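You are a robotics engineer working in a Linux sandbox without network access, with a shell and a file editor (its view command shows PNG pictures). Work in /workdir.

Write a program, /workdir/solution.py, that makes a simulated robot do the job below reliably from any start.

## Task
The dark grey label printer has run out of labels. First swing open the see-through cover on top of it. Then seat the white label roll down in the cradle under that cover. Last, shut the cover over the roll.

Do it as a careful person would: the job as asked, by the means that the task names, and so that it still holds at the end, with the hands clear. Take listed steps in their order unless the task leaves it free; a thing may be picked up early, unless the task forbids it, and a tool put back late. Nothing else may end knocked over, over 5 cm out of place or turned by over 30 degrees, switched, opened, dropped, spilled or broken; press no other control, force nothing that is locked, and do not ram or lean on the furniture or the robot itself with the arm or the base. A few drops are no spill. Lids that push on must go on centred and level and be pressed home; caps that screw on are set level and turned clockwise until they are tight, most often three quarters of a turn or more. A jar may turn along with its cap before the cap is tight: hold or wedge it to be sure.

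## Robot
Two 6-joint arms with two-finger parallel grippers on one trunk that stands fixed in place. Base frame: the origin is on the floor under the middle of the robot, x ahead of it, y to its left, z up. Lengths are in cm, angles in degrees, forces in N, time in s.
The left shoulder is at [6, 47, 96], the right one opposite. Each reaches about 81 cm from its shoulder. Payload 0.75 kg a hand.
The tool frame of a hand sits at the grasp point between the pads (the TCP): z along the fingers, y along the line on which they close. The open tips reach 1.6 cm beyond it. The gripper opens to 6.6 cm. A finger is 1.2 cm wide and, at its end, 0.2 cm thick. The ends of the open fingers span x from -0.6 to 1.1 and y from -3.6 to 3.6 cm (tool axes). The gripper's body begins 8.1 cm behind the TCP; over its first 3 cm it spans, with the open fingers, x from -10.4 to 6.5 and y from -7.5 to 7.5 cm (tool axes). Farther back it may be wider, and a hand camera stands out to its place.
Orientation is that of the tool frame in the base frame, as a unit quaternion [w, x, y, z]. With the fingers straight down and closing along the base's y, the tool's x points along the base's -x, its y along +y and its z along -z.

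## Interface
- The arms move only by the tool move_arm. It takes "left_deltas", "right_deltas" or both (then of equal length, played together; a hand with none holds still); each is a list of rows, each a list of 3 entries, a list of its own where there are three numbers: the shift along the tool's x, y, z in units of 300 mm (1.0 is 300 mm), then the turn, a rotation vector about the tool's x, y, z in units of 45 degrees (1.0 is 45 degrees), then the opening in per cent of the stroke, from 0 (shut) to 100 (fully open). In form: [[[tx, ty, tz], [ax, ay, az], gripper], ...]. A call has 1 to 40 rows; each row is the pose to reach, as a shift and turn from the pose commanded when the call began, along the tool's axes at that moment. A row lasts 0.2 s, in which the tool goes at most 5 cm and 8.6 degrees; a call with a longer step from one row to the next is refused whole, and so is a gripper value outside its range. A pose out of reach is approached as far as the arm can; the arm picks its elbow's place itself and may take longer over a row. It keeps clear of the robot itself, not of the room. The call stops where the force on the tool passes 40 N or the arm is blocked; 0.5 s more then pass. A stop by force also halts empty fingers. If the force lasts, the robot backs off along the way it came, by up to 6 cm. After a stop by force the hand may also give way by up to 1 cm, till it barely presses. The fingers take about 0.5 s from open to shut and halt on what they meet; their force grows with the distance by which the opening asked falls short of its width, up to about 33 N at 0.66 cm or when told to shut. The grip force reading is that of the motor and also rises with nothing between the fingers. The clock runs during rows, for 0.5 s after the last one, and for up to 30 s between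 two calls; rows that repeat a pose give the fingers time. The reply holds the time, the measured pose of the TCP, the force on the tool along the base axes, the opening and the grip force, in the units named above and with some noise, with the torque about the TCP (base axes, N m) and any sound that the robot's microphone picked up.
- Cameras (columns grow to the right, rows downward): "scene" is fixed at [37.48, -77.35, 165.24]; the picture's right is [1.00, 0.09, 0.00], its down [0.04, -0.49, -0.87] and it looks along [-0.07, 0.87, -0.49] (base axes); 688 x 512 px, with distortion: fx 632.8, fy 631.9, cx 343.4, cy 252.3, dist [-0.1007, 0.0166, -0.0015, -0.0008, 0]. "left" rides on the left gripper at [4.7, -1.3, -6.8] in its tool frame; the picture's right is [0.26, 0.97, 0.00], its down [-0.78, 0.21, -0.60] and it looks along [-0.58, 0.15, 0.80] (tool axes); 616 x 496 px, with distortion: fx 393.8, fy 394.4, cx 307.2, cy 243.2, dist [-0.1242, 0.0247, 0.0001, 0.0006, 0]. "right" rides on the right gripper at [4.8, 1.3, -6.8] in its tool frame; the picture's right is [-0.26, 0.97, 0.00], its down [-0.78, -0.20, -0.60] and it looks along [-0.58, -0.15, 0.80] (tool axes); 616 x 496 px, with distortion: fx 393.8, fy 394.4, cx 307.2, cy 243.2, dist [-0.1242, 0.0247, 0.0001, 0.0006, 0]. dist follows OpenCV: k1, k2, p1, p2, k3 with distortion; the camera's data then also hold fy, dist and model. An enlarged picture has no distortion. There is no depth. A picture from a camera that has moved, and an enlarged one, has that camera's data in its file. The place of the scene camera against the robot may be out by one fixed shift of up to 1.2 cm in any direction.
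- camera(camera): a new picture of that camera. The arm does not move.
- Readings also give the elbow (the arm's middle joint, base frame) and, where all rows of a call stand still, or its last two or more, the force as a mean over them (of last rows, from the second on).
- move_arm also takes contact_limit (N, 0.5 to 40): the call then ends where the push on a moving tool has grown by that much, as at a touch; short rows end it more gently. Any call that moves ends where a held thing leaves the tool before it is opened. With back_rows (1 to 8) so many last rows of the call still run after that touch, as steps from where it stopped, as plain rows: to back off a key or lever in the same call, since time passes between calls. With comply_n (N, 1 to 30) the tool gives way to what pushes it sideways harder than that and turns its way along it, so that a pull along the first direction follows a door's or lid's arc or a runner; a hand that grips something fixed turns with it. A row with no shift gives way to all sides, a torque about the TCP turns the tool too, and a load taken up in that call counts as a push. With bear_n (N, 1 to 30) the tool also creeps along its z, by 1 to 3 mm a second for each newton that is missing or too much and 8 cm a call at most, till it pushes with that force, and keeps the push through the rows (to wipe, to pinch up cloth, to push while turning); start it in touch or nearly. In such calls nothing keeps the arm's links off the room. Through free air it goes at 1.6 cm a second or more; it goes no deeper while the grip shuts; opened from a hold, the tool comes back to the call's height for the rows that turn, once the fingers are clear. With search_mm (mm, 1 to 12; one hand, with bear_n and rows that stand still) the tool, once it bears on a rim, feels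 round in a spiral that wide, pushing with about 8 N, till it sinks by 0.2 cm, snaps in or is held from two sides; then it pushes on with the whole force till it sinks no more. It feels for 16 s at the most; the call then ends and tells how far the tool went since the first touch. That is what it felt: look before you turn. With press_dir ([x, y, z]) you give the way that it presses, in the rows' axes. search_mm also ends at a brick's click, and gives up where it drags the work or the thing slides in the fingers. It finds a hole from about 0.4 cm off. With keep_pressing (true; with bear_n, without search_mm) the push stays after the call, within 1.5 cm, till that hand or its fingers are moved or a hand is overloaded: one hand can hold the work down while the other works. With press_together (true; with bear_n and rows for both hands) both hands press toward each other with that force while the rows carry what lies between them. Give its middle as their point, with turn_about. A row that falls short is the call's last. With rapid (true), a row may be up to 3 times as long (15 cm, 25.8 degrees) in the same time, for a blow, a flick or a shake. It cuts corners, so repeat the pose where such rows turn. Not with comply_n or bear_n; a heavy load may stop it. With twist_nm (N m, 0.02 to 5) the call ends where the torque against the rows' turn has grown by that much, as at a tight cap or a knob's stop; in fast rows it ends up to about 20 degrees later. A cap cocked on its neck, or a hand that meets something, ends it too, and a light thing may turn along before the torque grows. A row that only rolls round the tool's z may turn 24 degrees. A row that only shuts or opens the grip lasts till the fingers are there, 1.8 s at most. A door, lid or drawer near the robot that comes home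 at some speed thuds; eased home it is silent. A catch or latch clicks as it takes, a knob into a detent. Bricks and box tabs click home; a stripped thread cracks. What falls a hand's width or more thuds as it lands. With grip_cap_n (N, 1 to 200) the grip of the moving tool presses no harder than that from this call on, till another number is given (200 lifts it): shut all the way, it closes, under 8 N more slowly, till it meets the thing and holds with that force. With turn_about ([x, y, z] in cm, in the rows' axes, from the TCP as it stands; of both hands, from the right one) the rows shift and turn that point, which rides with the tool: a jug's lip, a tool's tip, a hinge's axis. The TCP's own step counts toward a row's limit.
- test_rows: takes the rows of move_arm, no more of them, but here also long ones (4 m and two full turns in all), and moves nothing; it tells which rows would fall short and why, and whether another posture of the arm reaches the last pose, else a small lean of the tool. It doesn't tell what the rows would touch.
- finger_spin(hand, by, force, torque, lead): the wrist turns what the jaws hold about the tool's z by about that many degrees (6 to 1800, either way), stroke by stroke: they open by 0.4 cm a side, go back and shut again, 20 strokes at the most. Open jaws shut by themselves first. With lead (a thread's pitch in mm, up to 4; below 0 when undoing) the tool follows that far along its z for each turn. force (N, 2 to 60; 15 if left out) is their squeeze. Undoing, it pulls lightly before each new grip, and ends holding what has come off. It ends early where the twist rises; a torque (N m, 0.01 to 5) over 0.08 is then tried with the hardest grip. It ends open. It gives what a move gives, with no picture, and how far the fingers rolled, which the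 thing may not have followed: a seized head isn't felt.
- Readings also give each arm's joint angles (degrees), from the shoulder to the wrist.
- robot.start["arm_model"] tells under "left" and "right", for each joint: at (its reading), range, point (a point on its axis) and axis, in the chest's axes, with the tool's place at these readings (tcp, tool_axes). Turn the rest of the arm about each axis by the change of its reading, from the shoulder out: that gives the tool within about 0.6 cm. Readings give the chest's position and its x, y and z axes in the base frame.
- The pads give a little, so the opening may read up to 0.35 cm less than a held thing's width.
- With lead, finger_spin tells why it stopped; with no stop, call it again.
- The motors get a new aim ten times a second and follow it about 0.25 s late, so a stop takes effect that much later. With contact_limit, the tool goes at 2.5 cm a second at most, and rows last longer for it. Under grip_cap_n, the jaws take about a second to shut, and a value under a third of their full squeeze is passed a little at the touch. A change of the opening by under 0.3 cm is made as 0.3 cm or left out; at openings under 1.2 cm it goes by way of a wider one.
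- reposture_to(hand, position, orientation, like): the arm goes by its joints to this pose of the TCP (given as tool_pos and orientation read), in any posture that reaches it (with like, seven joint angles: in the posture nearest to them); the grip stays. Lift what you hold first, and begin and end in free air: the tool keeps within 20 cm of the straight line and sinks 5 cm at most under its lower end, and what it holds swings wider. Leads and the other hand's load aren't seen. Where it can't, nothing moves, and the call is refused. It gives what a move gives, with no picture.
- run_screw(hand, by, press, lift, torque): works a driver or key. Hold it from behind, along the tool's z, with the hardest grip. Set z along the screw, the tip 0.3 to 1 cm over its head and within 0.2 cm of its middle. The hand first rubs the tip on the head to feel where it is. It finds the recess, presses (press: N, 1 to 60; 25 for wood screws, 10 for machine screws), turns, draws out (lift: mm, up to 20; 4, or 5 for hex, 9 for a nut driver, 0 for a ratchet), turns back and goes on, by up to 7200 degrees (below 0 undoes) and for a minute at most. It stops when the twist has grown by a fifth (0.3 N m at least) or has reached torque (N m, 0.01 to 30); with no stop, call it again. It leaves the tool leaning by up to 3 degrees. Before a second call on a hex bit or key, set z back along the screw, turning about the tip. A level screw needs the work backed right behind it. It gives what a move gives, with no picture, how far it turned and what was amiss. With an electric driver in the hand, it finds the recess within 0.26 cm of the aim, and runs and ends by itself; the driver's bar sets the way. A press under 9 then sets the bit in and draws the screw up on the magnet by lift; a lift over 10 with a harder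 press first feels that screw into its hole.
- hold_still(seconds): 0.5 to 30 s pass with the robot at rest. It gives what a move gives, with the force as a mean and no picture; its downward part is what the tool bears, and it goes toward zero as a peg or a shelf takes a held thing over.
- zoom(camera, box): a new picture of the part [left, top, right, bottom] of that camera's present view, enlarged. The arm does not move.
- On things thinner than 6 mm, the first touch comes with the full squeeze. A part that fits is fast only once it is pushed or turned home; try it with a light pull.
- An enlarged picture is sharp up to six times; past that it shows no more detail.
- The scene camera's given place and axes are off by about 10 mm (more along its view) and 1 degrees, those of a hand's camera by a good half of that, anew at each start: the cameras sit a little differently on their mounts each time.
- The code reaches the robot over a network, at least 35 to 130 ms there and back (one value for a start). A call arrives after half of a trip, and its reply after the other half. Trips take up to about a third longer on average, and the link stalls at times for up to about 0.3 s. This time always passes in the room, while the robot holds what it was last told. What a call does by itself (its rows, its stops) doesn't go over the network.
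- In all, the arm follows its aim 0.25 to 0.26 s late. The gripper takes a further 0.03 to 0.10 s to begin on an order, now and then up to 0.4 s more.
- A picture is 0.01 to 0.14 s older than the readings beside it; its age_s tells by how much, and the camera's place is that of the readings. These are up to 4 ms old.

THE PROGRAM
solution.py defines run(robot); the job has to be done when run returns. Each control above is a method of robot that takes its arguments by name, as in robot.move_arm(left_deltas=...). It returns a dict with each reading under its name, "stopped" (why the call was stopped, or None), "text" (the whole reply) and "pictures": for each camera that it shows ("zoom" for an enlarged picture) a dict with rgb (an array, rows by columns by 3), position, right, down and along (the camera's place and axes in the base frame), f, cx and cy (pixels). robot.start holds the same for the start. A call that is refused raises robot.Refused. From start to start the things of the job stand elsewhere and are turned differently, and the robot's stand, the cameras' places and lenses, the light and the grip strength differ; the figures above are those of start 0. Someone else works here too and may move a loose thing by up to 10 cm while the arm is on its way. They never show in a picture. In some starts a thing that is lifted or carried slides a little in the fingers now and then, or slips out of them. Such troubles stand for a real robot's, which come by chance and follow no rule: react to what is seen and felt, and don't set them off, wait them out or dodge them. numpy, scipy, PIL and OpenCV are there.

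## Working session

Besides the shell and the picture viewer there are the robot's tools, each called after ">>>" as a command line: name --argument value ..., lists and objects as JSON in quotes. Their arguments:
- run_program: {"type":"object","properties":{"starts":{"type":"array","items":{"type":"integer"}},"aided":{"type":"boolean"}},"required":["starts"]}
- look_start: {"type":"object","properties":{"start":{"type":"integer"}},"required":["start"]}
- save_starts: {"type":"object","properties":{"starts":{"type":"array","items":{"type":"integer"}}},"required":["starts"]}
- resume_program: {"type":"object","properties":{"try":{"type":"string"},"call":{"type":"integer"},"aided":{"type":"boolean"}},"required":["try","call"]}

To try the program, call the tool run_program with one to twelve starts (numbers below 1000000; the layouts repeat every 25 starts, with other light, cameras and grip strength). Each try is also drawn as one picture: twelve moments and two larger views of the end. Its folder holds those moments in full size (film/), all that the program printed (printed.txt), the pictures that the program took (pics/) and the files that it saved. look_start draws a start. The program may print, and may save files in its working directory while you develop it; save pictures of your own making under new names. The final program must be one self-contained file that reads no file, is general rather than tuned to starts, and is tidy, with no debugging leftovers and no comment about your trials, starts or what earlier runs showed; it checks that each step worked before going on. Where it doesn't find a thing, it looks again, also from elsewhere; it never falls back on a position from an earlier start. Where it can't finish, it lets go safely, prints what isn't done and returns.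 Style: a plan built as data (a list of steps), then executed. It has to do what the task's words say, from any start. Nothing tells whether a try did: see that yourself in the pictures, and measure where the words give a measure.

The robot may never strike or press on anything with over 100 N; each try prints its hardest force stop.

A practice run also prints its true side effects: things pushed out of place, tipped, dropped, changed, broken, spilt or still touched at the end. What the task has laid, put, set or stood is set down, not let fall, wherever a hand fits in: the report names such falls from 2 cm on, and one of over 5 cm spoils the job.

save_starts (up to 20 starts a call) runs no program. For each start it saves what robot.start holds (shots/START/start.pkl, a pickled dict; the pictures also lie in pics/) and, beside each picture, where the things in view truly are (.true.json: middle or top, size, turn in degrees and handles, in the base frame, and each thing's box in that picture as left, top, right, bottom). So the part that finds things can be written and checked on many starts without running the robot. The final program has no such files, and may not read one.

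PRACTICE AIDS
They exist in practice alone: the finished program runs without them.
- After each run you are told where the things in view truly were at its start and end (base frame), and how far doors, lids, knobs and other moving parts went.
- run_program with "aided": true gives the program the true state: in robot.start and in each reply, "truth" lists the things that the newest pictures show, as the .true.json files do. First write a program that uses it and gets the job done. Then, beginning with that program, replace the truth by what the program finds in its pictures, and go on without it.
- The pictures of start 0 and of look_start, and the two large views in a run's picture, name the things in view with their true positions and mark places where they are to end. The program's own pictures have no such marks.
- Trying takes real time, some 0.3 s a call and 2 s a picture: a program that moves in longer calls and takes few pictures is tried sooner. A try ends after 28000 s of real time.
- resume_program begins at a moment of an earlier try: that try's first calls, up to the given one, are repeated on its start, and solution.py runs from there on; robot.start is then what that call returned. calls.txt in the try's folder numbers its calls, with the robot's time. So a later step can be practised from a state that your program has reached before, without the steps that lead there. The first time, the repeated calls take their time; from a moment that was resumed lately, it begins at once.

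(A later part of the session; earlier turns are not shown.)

View /workdir/runs/027_start406/film.png

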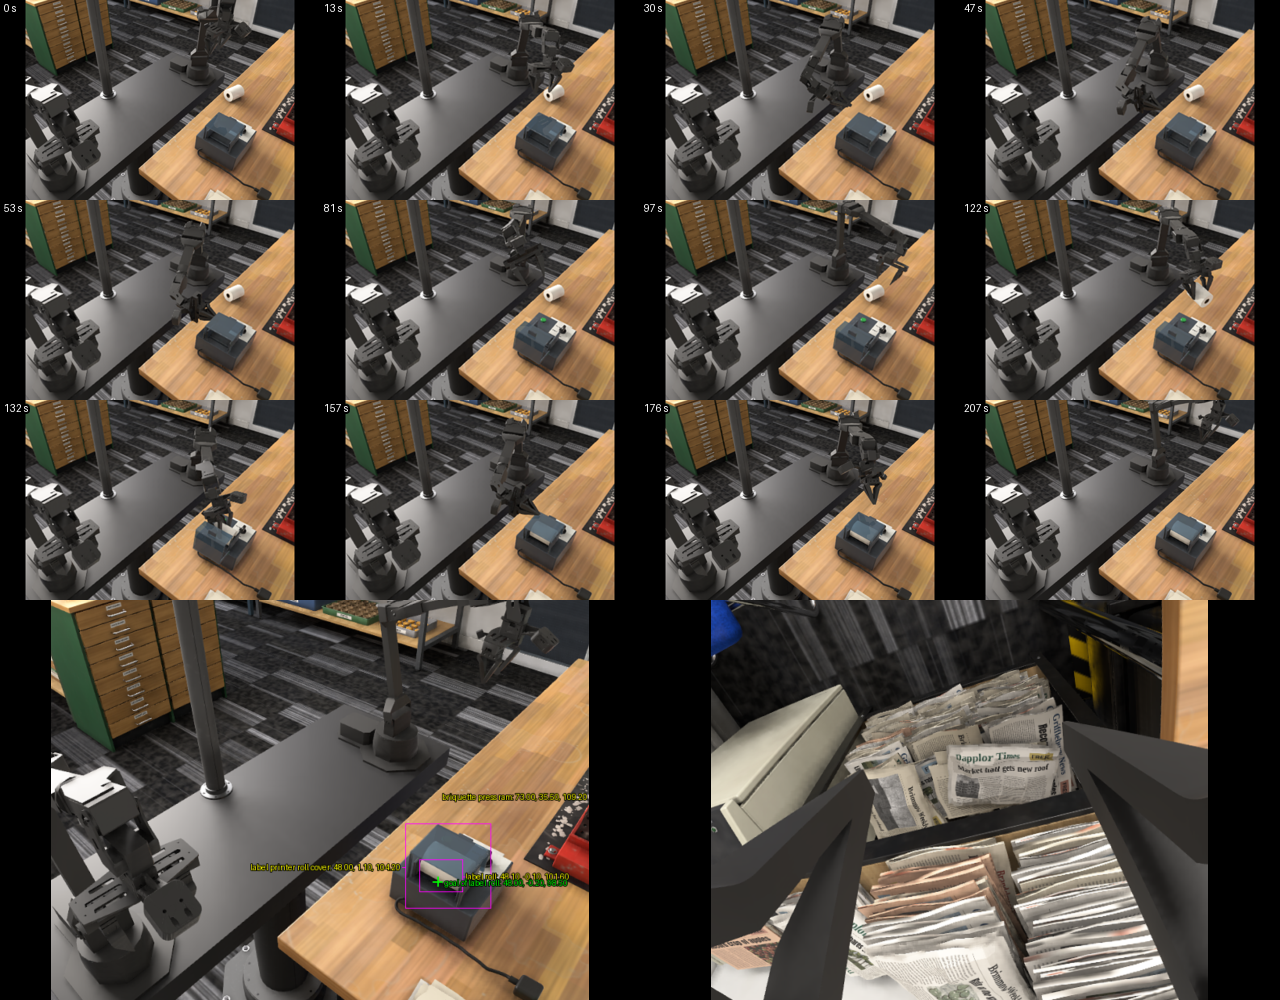

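>>> run_program --starts '[7110,7113,7115,7116,7117,7118,7119,7120,7121,7122,7123,7124]'

```text
start 7110: the program ran to its end; ended at 194 s after 75 calls; force stops 0; side effects: none; picture: runs/028_start7110/film.png
truly, at the start (base frame, cm): label printer roll cover middle [43.0, 6.1, 104.2], turned to -0.0 degrees (shut 0.0, open 90.0); label roll middle [43.3, 41.8, 93.1], turned 113.0 degrees; label printer roll cradle top [43.0, 4.8, 98.5], turned -180.0 degrees; label printer print button middle [38.5, 13.5, 98.8], slid to -0.0 (shut 0.0, open 0.4); label printer product dial middle [47.2, 13.0, 99.6], turned to 0.0 degrees (shut 0.0, open 120.0); label printer middle [43.0, 11.7, 96.2], turned -180.0 degrees; folded newspaper middle [69.7, -34.5, 114.9], turned -90.0 degrees; folded newspaper middle [69.8, -35.0, 112.7], turned 88.0 degrees; rumpled newspaper middle [69.0, -56.5, 104.6], turned -90.0 degrees; folded newspaper middle [69.8, -34.9, 110.5], turned -92.0 degrees; rumpled newspaper middle [70.0, -34.5, 116.9], turned -87.0 degrees; folded newspaper middle [69.5, -56.6, 101.8], turned -90.0 degrees; folded newspaper middle [70.1, -34.9, 106.2], turned -88.0 degrees; folded newspaper middle [70.4, -34.1, 108.4], turned 90.0 degrees; folded newspaper middle [69.6, -57.1, 99.6], turned -88.0 degrees; folded newspaper middle [70.3, -34.3, 104.0], turned -92.0 degrees
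truly, at the end (base frame, cm): label printer roll cover middle [43.0, 6.2, 104.2], turned to -0.0 degrees (shut 0.0, open 90.0); label roll middle [43.1, 4.7, 101.6], turned 180.0 degrees; label printer roll cradle top [43.0, 4.8, 98.5], turned 180.0 degrees; briquette press ram middle [68.0, 40.5, 109.2], slid to 0.0 (shut -0.2, open 5.0); label printer print button middle [38.5, 13.6, 98.9], slid to -0.0 (shut 0.0, open 0.4); label printer product dial middle [47.2, 13.0, 99.6], turned to 0.0 degrees (shut 0.0, open 120.0); briquette press lever middle [68.0, 59.0, 132.4], turned to -0.0 degrees (shut 0.0, open 38.0); briquette mould middle [68.0, 42.5, 99.5], turned -90.0 degrees; folded newspaper middle [69.7, -34.5, 114.9], turned -90.0 degrees; folded newspaper middle [69.8, -35.0, 112.7], turned 88.0 degrees; rumpled newspaper middle [69.0, -56.5, 104.6], turned -90.0 degrees; folded newspaper middle [69.8, -34.9, 110.5], turned -92.0 degrees; rumpled newspaper middle [70.0, -34.5, 116.9], turned -87.0 degrees; folded newspaper middle [69.5, -56.6, 101.8], turned -90.0 degrees; folded newspaper middle [70.1, -34.9, 106.2], turned -88.0 degrees; folded newspaper middle [70.4, -34.1, 108.4], turned 90.0 degrees
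truly, parts that move: label printer roll cover turns from 0 (shut) to 90 (open) degrees: -0 at the start, -0 to 88.2 on the way, -0 at the end; label printer print button slides from 0 (shut) to 4 (open) mm: -0 at the start, -0 to -0 on the way, -0 at the end; label printer product dial turns from 0 (shut) to 120 (open) degrees: 0 at the start, 0 to 0 on the way, 0 at the end; briquette press ram slides from -2 (shut) to 50 (open) mm: 0 at the start, 0 to 0 on the way, 0 at the end; wipes tub lid turns from 0 (shut) to 120 (open) degrees: -0 at the start, -0 to -0 on the way, -0 at the end; briquette press lever turns from 0 (shut) to 38 (open) degrees: -0 at the start, -0 to -0 on the way, -0 at the end
The roll is seated and the cover is shut over it.

start 7113: the program ran to its end; ended at 202 s after 74 calls; force stops 0; side effects: none; picture: runs/028_start7113/film.png
truly, at the start (base frame, cm): label printer roll cover middle [43.0, 6.1, 104.2], turned to -0.0 degrees (shut 0.0, open 90.0); label roll middle [42.3, 45.8, 93.1], turned 160.0 degrees; label printer roll cradle top [43.0, 4.8, 98.5], turned -180.0 degrees; label printer print button middle [38.5, 13.5, 98.8], slid to -0.0 (shut 0.0, open 0.4); label printer product dial middle [47.2, 13.0, 99.6], turned to 0.0 degrees (shut 0.0, open 120.0); label printer middle [43.0, 11.7, 96.2], turned -180.0 degrees; briquette press ram middle [68.0, 40.5, 109.2], slid to 0.0 (shut -0.2, open 5.0); folded newspaper middle [69.7, -34.5, 114.9], turned -90.0 degrees; folded newspaper middle [69.8, -35.0, 112.7], turned 88.0 degrees; rumpled newspaper middle [69.0, -56.5, 104.6], turned -90.0 degrees; folded newspaper middle [69.8, -34.9, 110.5], turned -92.0 degrees; rumpled newspaper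 middle [70.0, -34.5, 116.9], turned -87.0 degrees; folded newspaper middle [69.5, -56.6, 101.8], turned -90.0 degrees; folded newspaper middle [70.1, -34.9, 106.2], turned -88.0 degrees; folded newspaper middle [70.4, -34.1, 108.4], turned 90.0 degrees; folded newspaper middle [69.6, -57.1, 99.6], turned -88.0 degrees
truly, at the end (base frame, cm): label printer roll cover middle [43.0, 6.2, 104.2], turned to -0.0 degrees (shut 0.0, open 90.0); label roll middle [43.0, 5.0, 101.6], turned 180.0 degrees; label printer roll cradle top [43.0, 4.8, 98.5], turned 180.0 degrees; briquette press ram middle [68.0, 40.5, 109.2], slid to 0.0 (shut -0.2, open 5.0); label printer print button middle [38.5, 13.5, 98.9], slid to -0.0 (shut 0.0, open 0.4); briquette press lever middle [68.0, 59.0, 132.4], turned to -0.0 degrees (shut 0.0, open 38.0); folded newspaper middle [69.7, -34.5, 114.9], turned -90.0 degrees; folded newspaper middle [69.8, -35.0, 112.7], turned 88.0 degrees; rumpled newspaper middle [69.0, -56.5, 104.6], turned -90.0 degrees; briquette mould middle [68.0, 42.5, 99.5], turned -90.0 degrees; folded newspaper middle [69.8, -34.9, 110.5], turned -92.0 degrees; rumpled newspaper middle [70.0, -34.5, 116.9], turned -87.0 degrees; label printer product dial middle [47.2, 13.0, 99.6], turned to 0.0 degrees (shut 0.0, open 120.0); folded newspaper middle [69.5, -56.6, 101.8], turned -90.0 degrees; folded newspaper middle [70.1, -34.9, 106.2], turned -88.0 degrees; folded newspaper middle [70.4, -34.1, 108.4], turned 90.0 degrees
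truly, parts that move: label printer roll cover turns from 0 (shut) to 90 (open) degrees: -0 at the start, -0 to 88.1 on the way, -0 at the end; label printer print button slides from 0 (shut) to 4 (open) mm: -0 at the start, -0 to -0 on the way, -0 at the end; label printer product dial turns from 0 (shut) to 120 (open) degrees: 0 at the start, 0 to 0 on the way, 0 at the end; briquette press ram slides from -2 (shut) to 50 (open) mm: 0 at the start, 0 to 0 on the way, 0 at the end; wipes tub lid turns from 0 (shut) to 120 (open) degrees: -0 at the start, -0 to -0 on the way, -0 at the end; briquette press lever turns from 0 (shut) to 38 (open) degrees: -0 at the start, -0 to -0 on the way, -0 at the end
The roll is seated and the cover is shut over it.

start 7115: the program ran to its end; ended at 184 s after 74 calls; force stops 0; side effects: none; picture: runs/028_start7115/film.png
truly, at the start (base frame, cm): label printer roll cover middle [48.0, 6.1, 104.2], turned to -0.0 degrees (shut 0.0, open 90.0); label roll middle [39.8, 32.7, 93.1], turned -12.0 degrees; label printer print button middle [43.5, 13.5, 98.8], slid to -0.0 (shut 0.0, open 0.4); label printer product dial middle [52.2, 13.0, 99.6], turned to 0.0 degrees (shut 0.0, open 120.0); label printer middle [48.0, 11.7, 96.2], turned -180.0 degrees; label printer cord middle [53.3, -2.1, 92.0]
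truly, at the end (base frame, cm): label printer roll cover middle [48.0, 6.2, 104.2], turned to -0.0 degrees (shut 0.0, open 90.0); label roll middle [48.1, 4.8, 101.6], turned 0.0 degrees; label printer print button middle [43.5, 13.5, 98.9], slid to -0.0 (shut 0.0, open 0.4); briquette press ram middle [73.0, 40.5, 109.2], slid to 0.0 (shut -0.2, open 5.0); label printer product dial middle [52.2, 13.0, 99.6], turned to 0.0 degrees (shut 0.0, open 120.0)
truly, parts that move: label printer roll cover turns from 0 (shut) to 90 (open) degrees: -0 at the start, -0 to 88.2 on the way, -0 at the end; label printer print button slides from 0 (shut) to 4 (open) mm: -0 at the start, -0 to -0 on the way, -0 at the end; label printer product dial turns from 0 (shut) to 120 (open) degrees: 0 at the start, 0 to 0 on the way, 0 at the end; briquette press ram slides from -2 (shut) to 50 (open) mm: 0 at the start, 0 to 0 on the way, 0 at the end; wipes tub lid turns from 0 (shut) to 120 (open) degrees: -0 at the start, -0 to -0 on the way, -0 at the end
The roll is seated and the cover is shut over it.

start 7116: the program ran to its end; ended at 184 s after 74 calls; force stops 0; side effects: none; picture: runs/028_start7116/film.png
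truly, at the start (base frame, cm): label printer roll cover middle [43.0, 6.1, 104.2], turned to -0.0 degrees (shut 0.0, open 90.0); label roll middle [40.5, 40.8, 93.1], turned -149.0 degrees; label printer print button middle [38.5, 13.5, 98.8], slid to -0.0 (shut 0.0, open 0.4); label printer product dial middle [47.2, 13.0, 99.6], turned to 0.0 degrees (shut 0.0, open 120.0); label printer middle [43.0, 11.7, 96.2], turned -180.0 degrees; folded newspaper middle [69.7, -34.5, 114.9], turned -90.0 degrees; folded newspaper middle [69.8, -35.0, 112.7], turned 88.0 degrees; folded newspaper middle [69.8, -34.9, 110.5], turned -92.0 degrees; rumpled newspaper middle [70.0, -34.5, 116.9], turned -87.0 degrees; rumpled newspaper middle [69.0, -56.5, 104.6], turned -90.0 degrees; folded newspaper middle [70.1, -34.9, 106.2], turned -88.0 degrees; folded newspaper middle [70.4, -34.1, 108.4], turned 90.0 degrees; label printer cord middle [48.3, -2.1, 92.0]; folded newspaper middle [69.5, -56.6, 101.8], turned -90.0 degrees; folded newspaper middle [70.3, -34.3, 104.0], turned -92.0 degrees; folded newspaper middle [69.6, -57.1, 99.6], turned -88.0 degrees
truly, at the end (base frame, cm): label printer roll cover middle [43.0, 6.1, 104.2], turned to -0.0 degrees (shut 0.0, open 90.0); label roll middle [43.0, 4.7, 101.6], turned -180.0 degrees; briquette press ram middle [68.0, 40.5, 109.2], slid to 0.0 (shut -0.2, open 5.0); briquette press lever middle [68.0, 59.0, 132.4], turned to -0.0 degrees (shut 0.0, open 38.0); label printer print button middle [38.5, 13.5, 98.9], slid to -0.0 (shut 0.0, open 0.4); briquette mould middle [68.0, 42.5, 99.5], turned -90.0 degrees; label printer product dial middle [47.2, 13.0, 99.6], turned to 0.0 degrees (shut 0.0, open 120.0);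 folded newspaper middle [69.7, -34.5, 114.9], turned -90.0 degrees; folded newspaper middle [69.8, -35.0, 112.7], turned 88.0 degrees; folded newspaper middle [69.8, -34.9, 110.5], turned -92.0 degrees; rumpled newspaper middle [70.0, -34.5, 116.9], turned -87.0 degrees; rumpled newspaper middle [69.0, -56.5, 104.6], turned -90.0 degrees; folded newspaper middle [70.1, -34.9, 106.2], turned -88.0 degrees; folded newspaper middle [70.4, -34.1, 108.4], turned 90.0 degrees; folded newspaper middle [69.5, -56.6, 101.8], turned -90.0 degrees; folded newspaper middle [70.3, -34.3, 104.0], turned -92.0 degrees
truly, parts that move: label printer roll cover turns from 0 (shut) to 90 (open) degrees: -0 at the start, -0 to 87.4 on the way, -0 at the end; label printer print button slides from 0 (shut) to 4 (open) mm: -0 at the start, -0 to -0 on the way, -0 at the end; label printer product dial turns from 0 (shut) to 120 (open) degrees: 0 at the start, 0 to 0 on the way, 0 at the end; briquette press ram slides from -2 (shut) to 50 (open) mm: 0 at the start, 0 to 0 on the way, 0 at the end; wipes tub lid turns from 0 (shut) to 120 (open) degrees: -0 at the start, -0 to -0 on the way, -0 at the end; briquette press lever turns from 0 (shut) to 38 (open) degrees: -0 at the start, -0 to -0 on the way, -0 at the end
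The roll is seated and the cover is shut over it.

start 7117: the program ran to its end; ended at 195 s after 81 calls; force stops 0; side effects: none; picture: runs/028_start7117/film.png
truly, at the start (base frame, cm): label printer roll cover middle [48.0, 1.1, 104.2], turned to -0.0 degrees (shut 0.0, open 90.0); label roll middle [46.0, 41.1, 93.1], turned -115.0 degrees; label printer roll cradle top [48.0, -0.2, 98.5], turned -180.0 degrees; label printer product dial middle [52.2, 8.0, 99.6], turned to 0.0 degrees (shut 0.0, open 120.0); label printer middle [48.0, 6.7, 96.2], turned -180.0 degrees
truly, at the end (base frame, cm): label printer roll cover middle [48.0, 1.1, 104.2], turned to -0.0 degrees (shut 0.0, open 90.0); label roll middle [47.8, -0.3, 101.6], turned -180.0 degrees; label printer roll cradle top [48.0, -0.2, 98.5], turned -180.0 degrees; briquette press ram middle [73.0, 35.5, 109.2], slid to 0.0 (shut -0.2, open 5.0); briquette press lever middle [73.0, 54.0, 132.4], turned to -0.0 degrees (shut 0.0, open 38.0); label printer print button middle [43.5, 8.5, 98.9], slid to -0.0 (shut 0.0, open 0.4)
truly, parts that move: label printer roll cover turns from 0 (shut) to 90 (open) degrees: -0 at the start, -0 to 87.9 on the way, -0 at the end; label printer product dial turns from 0 (shut) to 120 (open) degrees: 0 at the start, 0 to 0 on the way, 0 at the end; briquette press ram slides from -2 (shut) to 50 (open) mm: 0 at the start, 0 to 0 on the way, 0 at the end; label printer print button slides from 0 (shut) to 4 (open) mm: -0 at the start, -0 to -0 on the way, -0 at the end; wipes tub lid turns from 0 (shut) to 120 (open) degrees: -0 at the start, -0 to -0 on the way, -0 at the end; briquette press lever turns from 0 (shut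) to 38 (open) degrees: -0 at the start, -0 to -0 on the way, -0 at the end
The roll is seated and the cover is shut over it.

start 7118: the program ran to its end; ended at 188 s after 75 calls; force stops 0; side effects: none; picture: runs/028_start7118/film.png
truly, at the start (base frame, cm): label printer roll cover middle [43.0, 11.1, 104.2], turned to -0.0 degrees (shut 0.0, open 90.0); label roll middle [32.2, 44.9, 93.1], turned 31.0 degrees; label printer roll cradle top [43.0, 9.8, 98.5], turned -180.0 degrees; label printer middle [43.0, 16.7, 96.2], turned -180.0 degrees; rumpled newspaper middle [69.0, -51.5, 104.6], turned -90.0 degrees; folded newspaper middle [69.5, -51.6, 101.8], turned -90.0 degrees; folded newspaper middle [69.6, -52.1, 99.6], turned -88.0 degrees; folded newspaper middle [68.8, -52.1, 97.4], turned -88.0 degrees; folded newspaper middle [69.8, -30.0, 112.7], turned 88.0 degrees; folded newspaper middle [69.7, -29.5, 114.9], turned -90.0 degrees; folded newspaper middle [69.8, -29.9, 110.5], turned -92.0 degrees; rumpled newspaper middle [70.0, -29.5, 116.9], turned -87.0 degrees; briquette press ram middle [68.0, 45.5, 109.2], slid to 0.0 (shut -0.2, open 5.0); folded newspaper middle [70.1, -29.9, 106.2], turned -88.0 degrees; folded newspaper middle [70.4, -29.1, 108.4], turned 90.0 degrees; folded newspaper middle [69.5, -51.6, 95.2], turned 92.0 degrees
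truly, at the end (base frame, cm): label printer roll cover middle [43.0, 11.2, 104.2], turned to -0.0 degrees (shut 0.0, open 90.0); label roll middle [43.0, 9.8, 101.6], turned 0.0 degrees; label printer roll cradle top [43.0, 9.8, 98.5], turned 180.0 degrees; label printer print button middle [38.6, 18.6, 98.9], slid to -0.0 (shut 0.0, open 0.4); briquette press ram middle [68.0, 45.5, 109.2], slid to 0.0 (shut -0.2, open 5.0); label printer product dial middle [47.3, 18.0, 99.6], turned to 0.0 degrees (shut 0.0, open 120.0); briquette mould middle [68.0, 47.5, 99.5], turned -90.0 degrees; briquette press lever middle [68.0, 64.0, 132.4], turned to -0.0 degrees (shut 0.0, open 38.0); rumpled newspaper middle [69.0, -51.5, 104.6], turned -90.0 degrees; folded newspaper middle [69.5, -51.6, 101.8], turned -90.0 degrees; label printer middle [43.1, 16.8, 96.2], turned 180.0 degrees; folded newspaper middle [69.6, -52.1, 99.6], turned -88.0 degrees; folded newspaper middle [68.8, -52.1, 97.4], turned -88.0 degrees; folded newspaper middle [69.8, -30.0, 112.7], turned 88.0 degrees; folded newspaper middle [69.7, -29.5, 114.9], turned -90.0 degrees; folded newspaper middle [69.8, -29.9, 110.5], turned -92.0 degrees
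truly, parts that move: label printer roll cover turns from 0 (shut) to 90 (open) degrees: -0 at the start, -0 to 88.2 on the way, -0 at the end; briquette press ram slides from -2 (shut) to 50 (open) mm: 0 at the start, 0 to 0 on the way, 0 at the end; label printer print button slides from 0 (shut) to 4 (open) mm: -0 at the start, -0 to -0 on the way, -0 at the end; label printer product dial turns from 0 (shut) to 120 (open) degrees: 0 at the start, 0 to 0 on the way, 0 at the end; wipes tub lid turns from 0 (shut) to 120 (open) degrees: -0 at the start, -0 to -0 on the way, -0 at the end; briquette press lever turns from 0 (shut) to 38 (open) degrees: -0 at the start, -0 to -0 on the way, -0 at the end
The roll is seated and the cover is shut over it.

start 7119: the program ran to its end; ended at 178 s after 72 calls; force stops 0; side effects: none; picture: runs/028_start7119/film.png
truly, at the start (base frame, cm): label printer roll cover middle [48.0, 6.1, 104.2], turned to -0.0 degrees (shut 0.0, open 90.0); label roll middle [49.6, 33.4, 93.1], turned 153.0 degrees; label printer print button middle [43.5, 13.5, 98.8], slid to -0.0 (shut 0.0, open 0.4); label printer product dial middle [52.2, 13.0, 99.6], turned to 0.0 degrees (shut 0.0, open 120.0); briquette press ram middle [73.0, 40.5, 109.2], slid to 0.0 (shut -0.2, open 5.0)
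truly, at the end (base frame, cm): label printer roll cover middle [48.0, 6.1, 104.2], turned to -0.0 degrees (shut 0.0, open 90.0); label roll middle [48.0, 4.7, 101.6], turned 180.0 degrees; label printer print button middle [43.5, 13.5, 98.9], slid to -0.0 (shut 0.0, open 0.4); briquette press ram middle [73.0, 40.5, 109.2], slid to 0.0 (shut -0.2, open 5.0); label printer product dial middle [52.2, 13.0, 99.6], turned to 0.0 degrees (shut 0.0, open 120.0); briquette press lever middle [73.0, 59.0, 132.4], turned to -0.0 degrees (shut 0.0, open 38.0)
truly, parts that move: label printer roll cover turns from 0 (shut) to 90 (open) degrees: -0 at the start, -0 to 87 on the way, -0 at the end; label printer print button slides from 0 (shut) to 4 (open) mm: -0 at the start, -0 to -0 on the way, -0 at the end; label printer product dial turns from 0 (shut) to 120 (open) degrees: 0 at the start, 0 to 0 on the way, 0 at the end; briquette press ram slides from -2 (shut) to 50 (open) mm: 0 at the start, 0 to 0 on the way, 0 at the end; wipes tub lid turns from 0 (shut) to 120 (open) degrees: -0 at the start, -0 to -0 on the way, -0 at the end; briquette press lever turns from 0 (shut) to 38 (open) degrees: -0 at the start, -0 to -0 on the way, -0 at the end
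The roll is seated and the cover is shut over it.

start 7120: the program ran to its end; ended at 188 s after 74 calls; force stops 0; side effects: none; picture: runs/028_start7120/film.png
truly, at the start (base frame, cm): label printer roll cover middle [43.0, 6.1, 104.2], turned to -0.0 degrees (shut 0.0, open 90.0); label roll middle [36.9, 47.2, 93.1], turned -33.0 degrees; label printer print button middle [38.5, 13.5, 98.8], slid to -0.0 (shut 0.0, open 0.4); label printer product dial middle [47.2, 13.0, 99.6], turned to 0.0 degrees (shut 0.0, open 120.0); label printer middle [43.0, 11.7, 96.2], turned -180.0 degrees; folded newspaper middle [69.7, -34.5, 114.9], turned -90.0 degrees; folded newspaper middle [69.8, -35.0, 112.7], turned 88.0 degrees; folded newspaper middle [69.8, -34.9, 110.5], turned -92.0 degrees; rumpled newspaper middle [70.0, -34.5, 116.9], turned -87.0 degrees; rumpled newspaper middle [69.0, -56.5, 104.6], turned -90.0 degrees; briquette press ram middle [68.0, 40.5, 109.2], slid to 0.0 (shut -0.2, open 5.0); folded newspaper middle [70.1, -34.9, 106.2], turned -88.0 degrees; folded newspaper middle [70.4, -34.1, 108.4], turned 90.0 degrees; folded newspaper middle [69.5, -56.6, 101.8], turned -90.0 degrees; folded newspaper middle [70.3, -34.3, 104.0], turned -92.0 degrees; folded newspaper middle [69.6, -57.1, 99.6], turned -88.0 degrees
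truly, at the end (base frame, cm): label printer roll cover middle [43.0, 6.2, 104.2], turned to -0.0 degrees (shut 0.0, open 90.0); label roll middle [43.3, 4.9, 101.6], turned 0.0 degrees; briquette press ram middle [68.0, 40.5, 109.2], slid to 0.0 (shut -0.2, open 5.0); label printer print button middle [38.5, 13.6, 98.9], slid to -0.0 (shut 0.0, open 0.4); briquette press lever middle [68.0, 59.0, 132.4], turned to -0.0 degrees (shut 0.0, open 38.0); folded newspaper middle [69.7, -34.5, 114.9], turned -90.0 degrees; folded newspaper middle [69.8, -35.0, 112.7], turned 88.0 degrees; folded newspaper middle [69.8, -34.9, 110.5], turned -92.0 degrees; rumpled newspaper middle [70.0, -34.5, 116.9], turned -87.0 degrees; rumpled newspaper middle [69.0, -56.5, 104.6], turned -90.0 degrees; label printer product dial middle [47.2, 13.0, 99.6], turned to 0.0 degrees (shut 0.0, open 120.0); folded newspaper middle [70.1, -34.9, 106.2], turned -88.0 degrees; folded newspaper middle [70.4, -34.1, 108.4], turned 90.0 degrees; briquette mould middle [68.0, 42.5, 99.5], turned -90.0 degrees; folded newspaper middle [69.5, -56.6, 101.8], turned -90.0 degrees; folded newspaper middle [70.3, -34.3, 104.0], turned -92.0 degrees
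truly, parts that move: label printer roll cover turns from 0 (shut) to 90 (open) degrees: -0 at the start, -0 to 88.3 on the way, -0 at the end; label printer print button slides from 0 (shut) to 4 (open) mm: -0 at the start, -0 to -0 on the way, -0 at the end; label printer product dial turns from 0 (shut) to 120 (open) degrees: 0 at the start, 0 to 0 on the way, 0 at the end; briquette press ram slides from -2 (shut) to 50 (open) mm: 0 at the start, 0 to 0 on the way, 0 at the end; upper store box front clip turns from 0 (shut) to 110 (open) degrees: 0 at the start, 0 to 0 on the way, 0 at the end; wipes tub lid turns from 0 (shut) to 120 (open) degrees: -0 at the start, -0 to -0 on the way, -0 at the end; briquette press lever turns from 0 (shut) to 38 (open) degrees: -0 at the start, -0 to -0 on the way, -0 at the end
The roll is seated and the cover is shut over it.

start 7121: the program ran to its end; ended at 191 s after 72 calls; force stops 0; side effects: none; picture: runs/028_start7121/film.png
truly, at the start (base frame, cm): label printer roll cover middle [43.0, 6.1, 104.2], turned to -0.0 degrees (shut 0.0, open 90.0); label roll middle [39.0, 44.3, 93.1], turned -61.0 degrees; label printer roll cradle top [43.0, 4.8, 98.5], turned -180.0 degrees; label printer print button middle [38.5, 13.5, 98.8], slid to -0.0 (shut 0.0, open 0.4); label printer product dial middle [47.2, 13.0, 99.6], turned to 0.0 degrees (shut 0.0, open 120.0); label printer middle [43.0, 11.7, 96.2], turned -180.0 degrees; label printer cord middle [48.3, -2.1, 92.0]; folded newspaper middle [69.7, -34.5, 114.9], turned -90.0 degrees; folded newspaper middle [69.8, -35.0, 112.7], turned 88.0 degrees; rumpled newspaper middle [69.0, -56.5, 104.6], turned -90.0 degrees; folded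 newspaper middle [69.8, -34.9, 110.5], turned -92.0 degrees; rumpled newspaper middle [70.0, -34.5, 116.9], turned -87.0 degrees; folded newspaper middle [69.5, -56.6, 101.8], turned -90.0 degrees; folded newspaper middle [70.1, -34.9, 106.2], turned -88.0 degrees; folded newspaper middle [70.4, -34.1, 108.4], turned 90.0 degrees; folded newspaper middle [69.6, -57.1, 99.6], turned -88.0 degrees
truly, at the end (base frame, cm): label printer roll cover middle [43.0, 6.2, 104.2], turned to -0.0 degrees (shut 0.0, open 90.0); label roll middle [43.0, 4.9, 101.6], turned 0.0 degrees; briquette press ram middle [68.0, 40.5, 109.2], slid to 0.0 (shut -0.2, open 5.0); label printer print button middle [38.5, 13.6, 98.9], slid to -0.0 (shut 0.0, open 0.4); briquette press lever middle [68.0, 59.0, 132.4], turned to -0.0 degrees (shut 0.0, open 38.0); label printer product dial middle [47.2, 13.0, 99.6], turned to 0.0 degrees (shut 0.0, open 120.0); briquette mould middle [68.0, 42.5, 99.5], turned -90.0 degrees; folded newspaper middle [69.7, -34.5, 114.9], turned -90.0 degrees; folded newspaper middle [69.8, -35.0, 112.7], turned 88.0 degrees; rumpled newspaper middle [69.0, -56.5, 104.6], turned -90.0 degrees; folded newspaper middle [69.8, -34.9, 110.5], turned -92.0 degrees; rumpled newspaper middle [70.0, -34.5, 116.9], turned -87.0 degrees; folded newspaper middle [69.5, -56.6, 101.8], turned -90.0 degrees; folded newspaper middle [70.1, -34.9, 106.2], turned -88.0 degrees; folded newspaper middle [70.4, -34.1, 108.4], turned 90.0 degrees; folded newspaper middle [69.6, -57.1, 99.6], turned -88.0 degrees
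truly, parts that move: label printer roll cover turns from 0 (shut) to 90 (open) degrees: -0 at the start, -0 to 88.7 on the way, -0 at the end; label printer print button slides from 0 (shut) to 4 (open) mm: -0 at the start, -0 to -0 on the way, -0 at the end; label printer product dial turns from 0 (shut) to 120 (open) degrees: 0 at the start, 0 to 0 on the way, 0 at the end; briquette press ram slides from -2 (shut) to 50 (open) mm: 0 at the start, 0 to 0 on the way, 0 at the end; wipes tub lid turns from 0 (shut) to 120 (open) degrees: -0 at the start, -0 to -0 on the way, -0 at the end; briquette press lever turns from 0 (shut) to 38 (open) degrees: -0 at the start, -0 to -0 on the way, -0 at the end
The roll is seated and the cover is shut over it.

start 7122: the program ran to its end; ended at 207 s after 77 calls; force stops 0; side effects: none; picture: runs/028_start7122/film.png
truly, at the start (base frame, cm): label printer roll cover middle [43.0, 1.1, 104.2], turned to -0.0 degrees (shut 0.0, open 90.0); label roll middle [45.9, 43.9, 93.1], turned 118.0 degrees; label printer roll cradle top [43.0, -0.2, 98.5], turned -180.0 degrees; briquette press ram middle [68.0, 35.5, 109.2], slid to 0.0 (shut -0.2, open 5.0); folded newspaper middle [69.7, -39.5, 114.9], turned -90.0 degrees; folded newspaper middle [69.8, -40.0, 112.7], turned 88.0 degrees; folded newspaper middle [69.8, -39.9, 110.5], turned -92.0 degrees; rumpled newspaper middle [70.0, -39.5, 116.9], turned -87.0 degrees; folded newspaper middle [70.4, -39.1, 108.4], turned 90.0 degrees; folded newspaper middle [70.1, -39.9, 106.2], turned -88.0 degrees; briquette press lever middle [68.0, 54.0, 132.4], turned to -0.0 degrees (shut 0.0, open 38.0); folded newspaper middle [70.3, -39.3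, 104.0], turned -92.0 degrees; briquette mould middle [68.0, 37.5, 99.5], turned -90.0 degrees; rumpled newspaper middle [69.0, -61.5, 104.6], turned -90.0 degrees; folded newspaper middle [70.4, -39.1, 101.8], turned 90.0 degrees; folded newspaper middle [70.3, -39.8, 99.6], turned 92.0 degrees
truly, at the end (base frame, cm): label printer roll cover middle [43.0, 1.2, 104.2], turned to -0.0 degrees (shut 0.0, open 90.0); label roll middle [43.1, -0.2, 101.6], turned 180.0 degrees; label printer roll cradle top [43.0, -0.2, 98.5], turned 180.0 degrees; briquette press ram middle [68.0, 35.5, 109.2], slid to 0.0 (shut -0.2, open 5.0); briquette press lever middle [68.0, 54.0, 132.4], turned to -0.0 degrees (shut 0.0, open 38.0); folded newspaper middle [69.7, -39.5, 114.9], turned -90.0 degrees; folded newspaper middle [69.8, -40.0, 112.7], turned 88.0 degrees; folded newspaper middle [69.8, -39.9, 110.5], turned -92.0 degrees; rumpled newspaper middle [70.0, -39.5, 116.9], turned -87.0 degrees; folded newspaper middle [70.4, -39.1, 108.4], turned 90.0 degrees; folded newspaper middle [70.1, -39.9, 106.2], turned -88.0 degrees; briquette mould middle [68.0, 37.5, 99.5], turned -90.0 degrees; folded newspaper middle [70.3, -39.3, 104.0], turned -92.0 degrees; rumpled newspaper middle [69.0, -61.5, 104.6], turned -90.0 degrees; folded newspaper middle [70.4, -39.1, 101.8], turned 90.0 degrees; label printer print button middle [38.5, 8.5, 98.9], slid to -0.0 (shut 0.0, open 0.4)
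truly, parts that move: label printer roll cover turns from 0 (shut) to 90 (open) degrees: -0 at the start, -0 to 88.1 on the way, -0 at the end; briquette press ram slides from -2 (shut) to 50 (open) mm: 0 at the start, 0 to 0 on the way, 0 at the end; briquette press lever turns from 0 (shut) to 38 (open) degrees: -0 at the start, -0 to -0 on the way, -0 at the end; label printer product dial turns from 0 (shut) to 120 (open) degrees: 0 at the start, 0 to 0 on the way, 0 at the end; label printer print button slides from 0 (shut) to 4 (open) mm: -0 at the start, -0 to -0 on the way, -0 at the end; wipes tub lid turns from 0 (shut) to 120 (open) degrees: -0 at the start, -0 to -0 on the way, -0 at the end
The roll is seated and the cover is shut over it.

start 7123: the program ran to its end; ended at 174 s after 70 calls; force stops 0; side effects: none; picture: runs/028_start7123/film.png
truly, at the start (base frame, cm): label printer roll cover middle [48.0, 6.1, 104.2], turned to -0.0 degrees (shut 0.0, open 90.0); label roll middle [37.3, 44.6, 93.1], turned -4.0 degrees; label printer roll cradle top [48.0, 4.8, 98.5], turned -180.0 degrees; label printer print button middle [43.5, 13.5, 98.8], slid to -0.0 (shut 0.0, open 0.4); label printer product dial middle [52.2, 13.0, 99.6], turned to 0.0 degrees (shut 0.0, open 120.0); label printer middle [48.0, 11.7, 96.2], turned -180.0 degrees
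truly, at the end (base frame, cm): label printer roll cover middle [48.0, 6.2, 104.2], turned to -0.0 degrees (shut 0.0, open 90.0); label roll middle [48.1, 4.9, 101.6], turned 0.0 degrees; label printer roll cradle top [48.0, 4.8, 98.5], turned 180.0 degrees; label printer print button middle [43.5, 13.5, 98.9], slid to -0.0 (shut 0.0, open 0.4); label printer product dial middle [52.2, 13.0, 99.6], turned to 0.0 degrees (shut 0.0, open 120.0); briquette press ram middle [73.0, 40.5, 109.2], slid to 0.0 (shut -0.2, open 5.0)
truly, parts that move: label printer roll cover turns from 0 (shut) to 90 (open) degrees: -0 at the start, -0 to 88.8 on the way, -0 at the end; label printer print button slides from 0 (shut) to 4 (open) mm: -0 at the start, -0 to -0 on the way, -0 at the end; label printer product dial turns from 0 (shut) to 120 (open) degrees: 0 at the start, 0 to 0 on the way, 0 at the end; briquette press ram slides from -2 (shut) to 50 (open) mm: 0 at the start, 0 to 0 on the way, 0 at the end; wipes tub lid turns from 0 (shut) to 120 (open) degrees: -0 at the start, -0 to -0 on the way, -0 at the end
The roll is seated and the cover is shut over it.

start 7124: the program ran to its end; ended at 193 s after 72 calls; force stops 0; side effects: none; picture: runs/028_start7124/film.png
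truly, at the start (base frame, cm): label printer roll cover middle [48.0, 6.1, 104.2], turned to -0.0 degrees (shut 0.0, open 90.0); label roll middle [42.3, 32.5, 93.1], turned 2.0 degrees; label printer print button middle [43.5, 13.5, 98.8], slid to -0.0 (shut 0.0, open 0.4); label printer product dial middle [52.2, 13.0, 99.6], turned to 0.0 degrees (shut 0.0, open 120.0); label printer middle [48.0, 11.7, 96.2], turned -180.0 degrees; label printer cord middle [53.3, -2.1, 92.0]
truly, at the end (base frame, cm): label printer roll cover middle [48.0, 6.2, 104.2], turned to -0.0 degrees (shut 0.0, open 90.0); label roll middle [48.0, 4.7, 101.6], turned 0.0 degrees; label printer print button middle [43.5, 13.5, 98.9], slid to -0.0 (shut 0.0, open 0.4); briquette press ram middle [73.0, 40.5, 109.2], slid to 0.0 (shut -0.2, open 5.0); label printer product dial middle [52.2, 13.0, 99.6], turned to 0.0 degrees (shut 0.0, open 120.0)
truly, parts that move: label printer roll cover turns from 0 (shut) to 90 (open) degrees: -0 at the start, -0 to 87.9 on the way, -0 at the end; label printer print button slides from 0 (shut) to 4 (open) mm: -0 at the start, -0 to -0 on the way, -0 at the end; label printer product dial turns from 0 (shut) to 120 (open) degrees: 0 at the start, 0 to 0 on the way, 0 at the end; briquette press ram slides from -2 (shut) to 50 (open) mm: 0 at the start, 0 to 0 on the way, 0 at the end; wipes tub lid turns from 0 (shut) to 120 (open) degrees: -0 at the start, -0 to -0 on the way, -0 at the end
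The roll is seated and the cover is shut over it.
```

```bash
cd /workdir; cat runs/027_*/printed.txt runs/028_*/printed.txt | sort | uniq -c; md5sum solution.py runs/027_start400/solution.py runs/028_start7124/solution.py; grep -n "note(\|truth\|pickle\|import os\|fault" solution.py; grep -c "" solution.py
```

```text
     24 The roll is seated and the cover is shut over it.
50dea8aae7a23b7c3c4d242c55482301  solution.py
50dea8aae7a23b7c3c4d242c55482301  runs/027_start400/solution.py
50dea8aae7a23b7c3c4d242c55482301  runs/028_start7124/solution.py
315:    random = np.random.default_rng(0)
372:    steps = np.random.default_rng(0).normal(size=(count, 6)) * spread
1228
```

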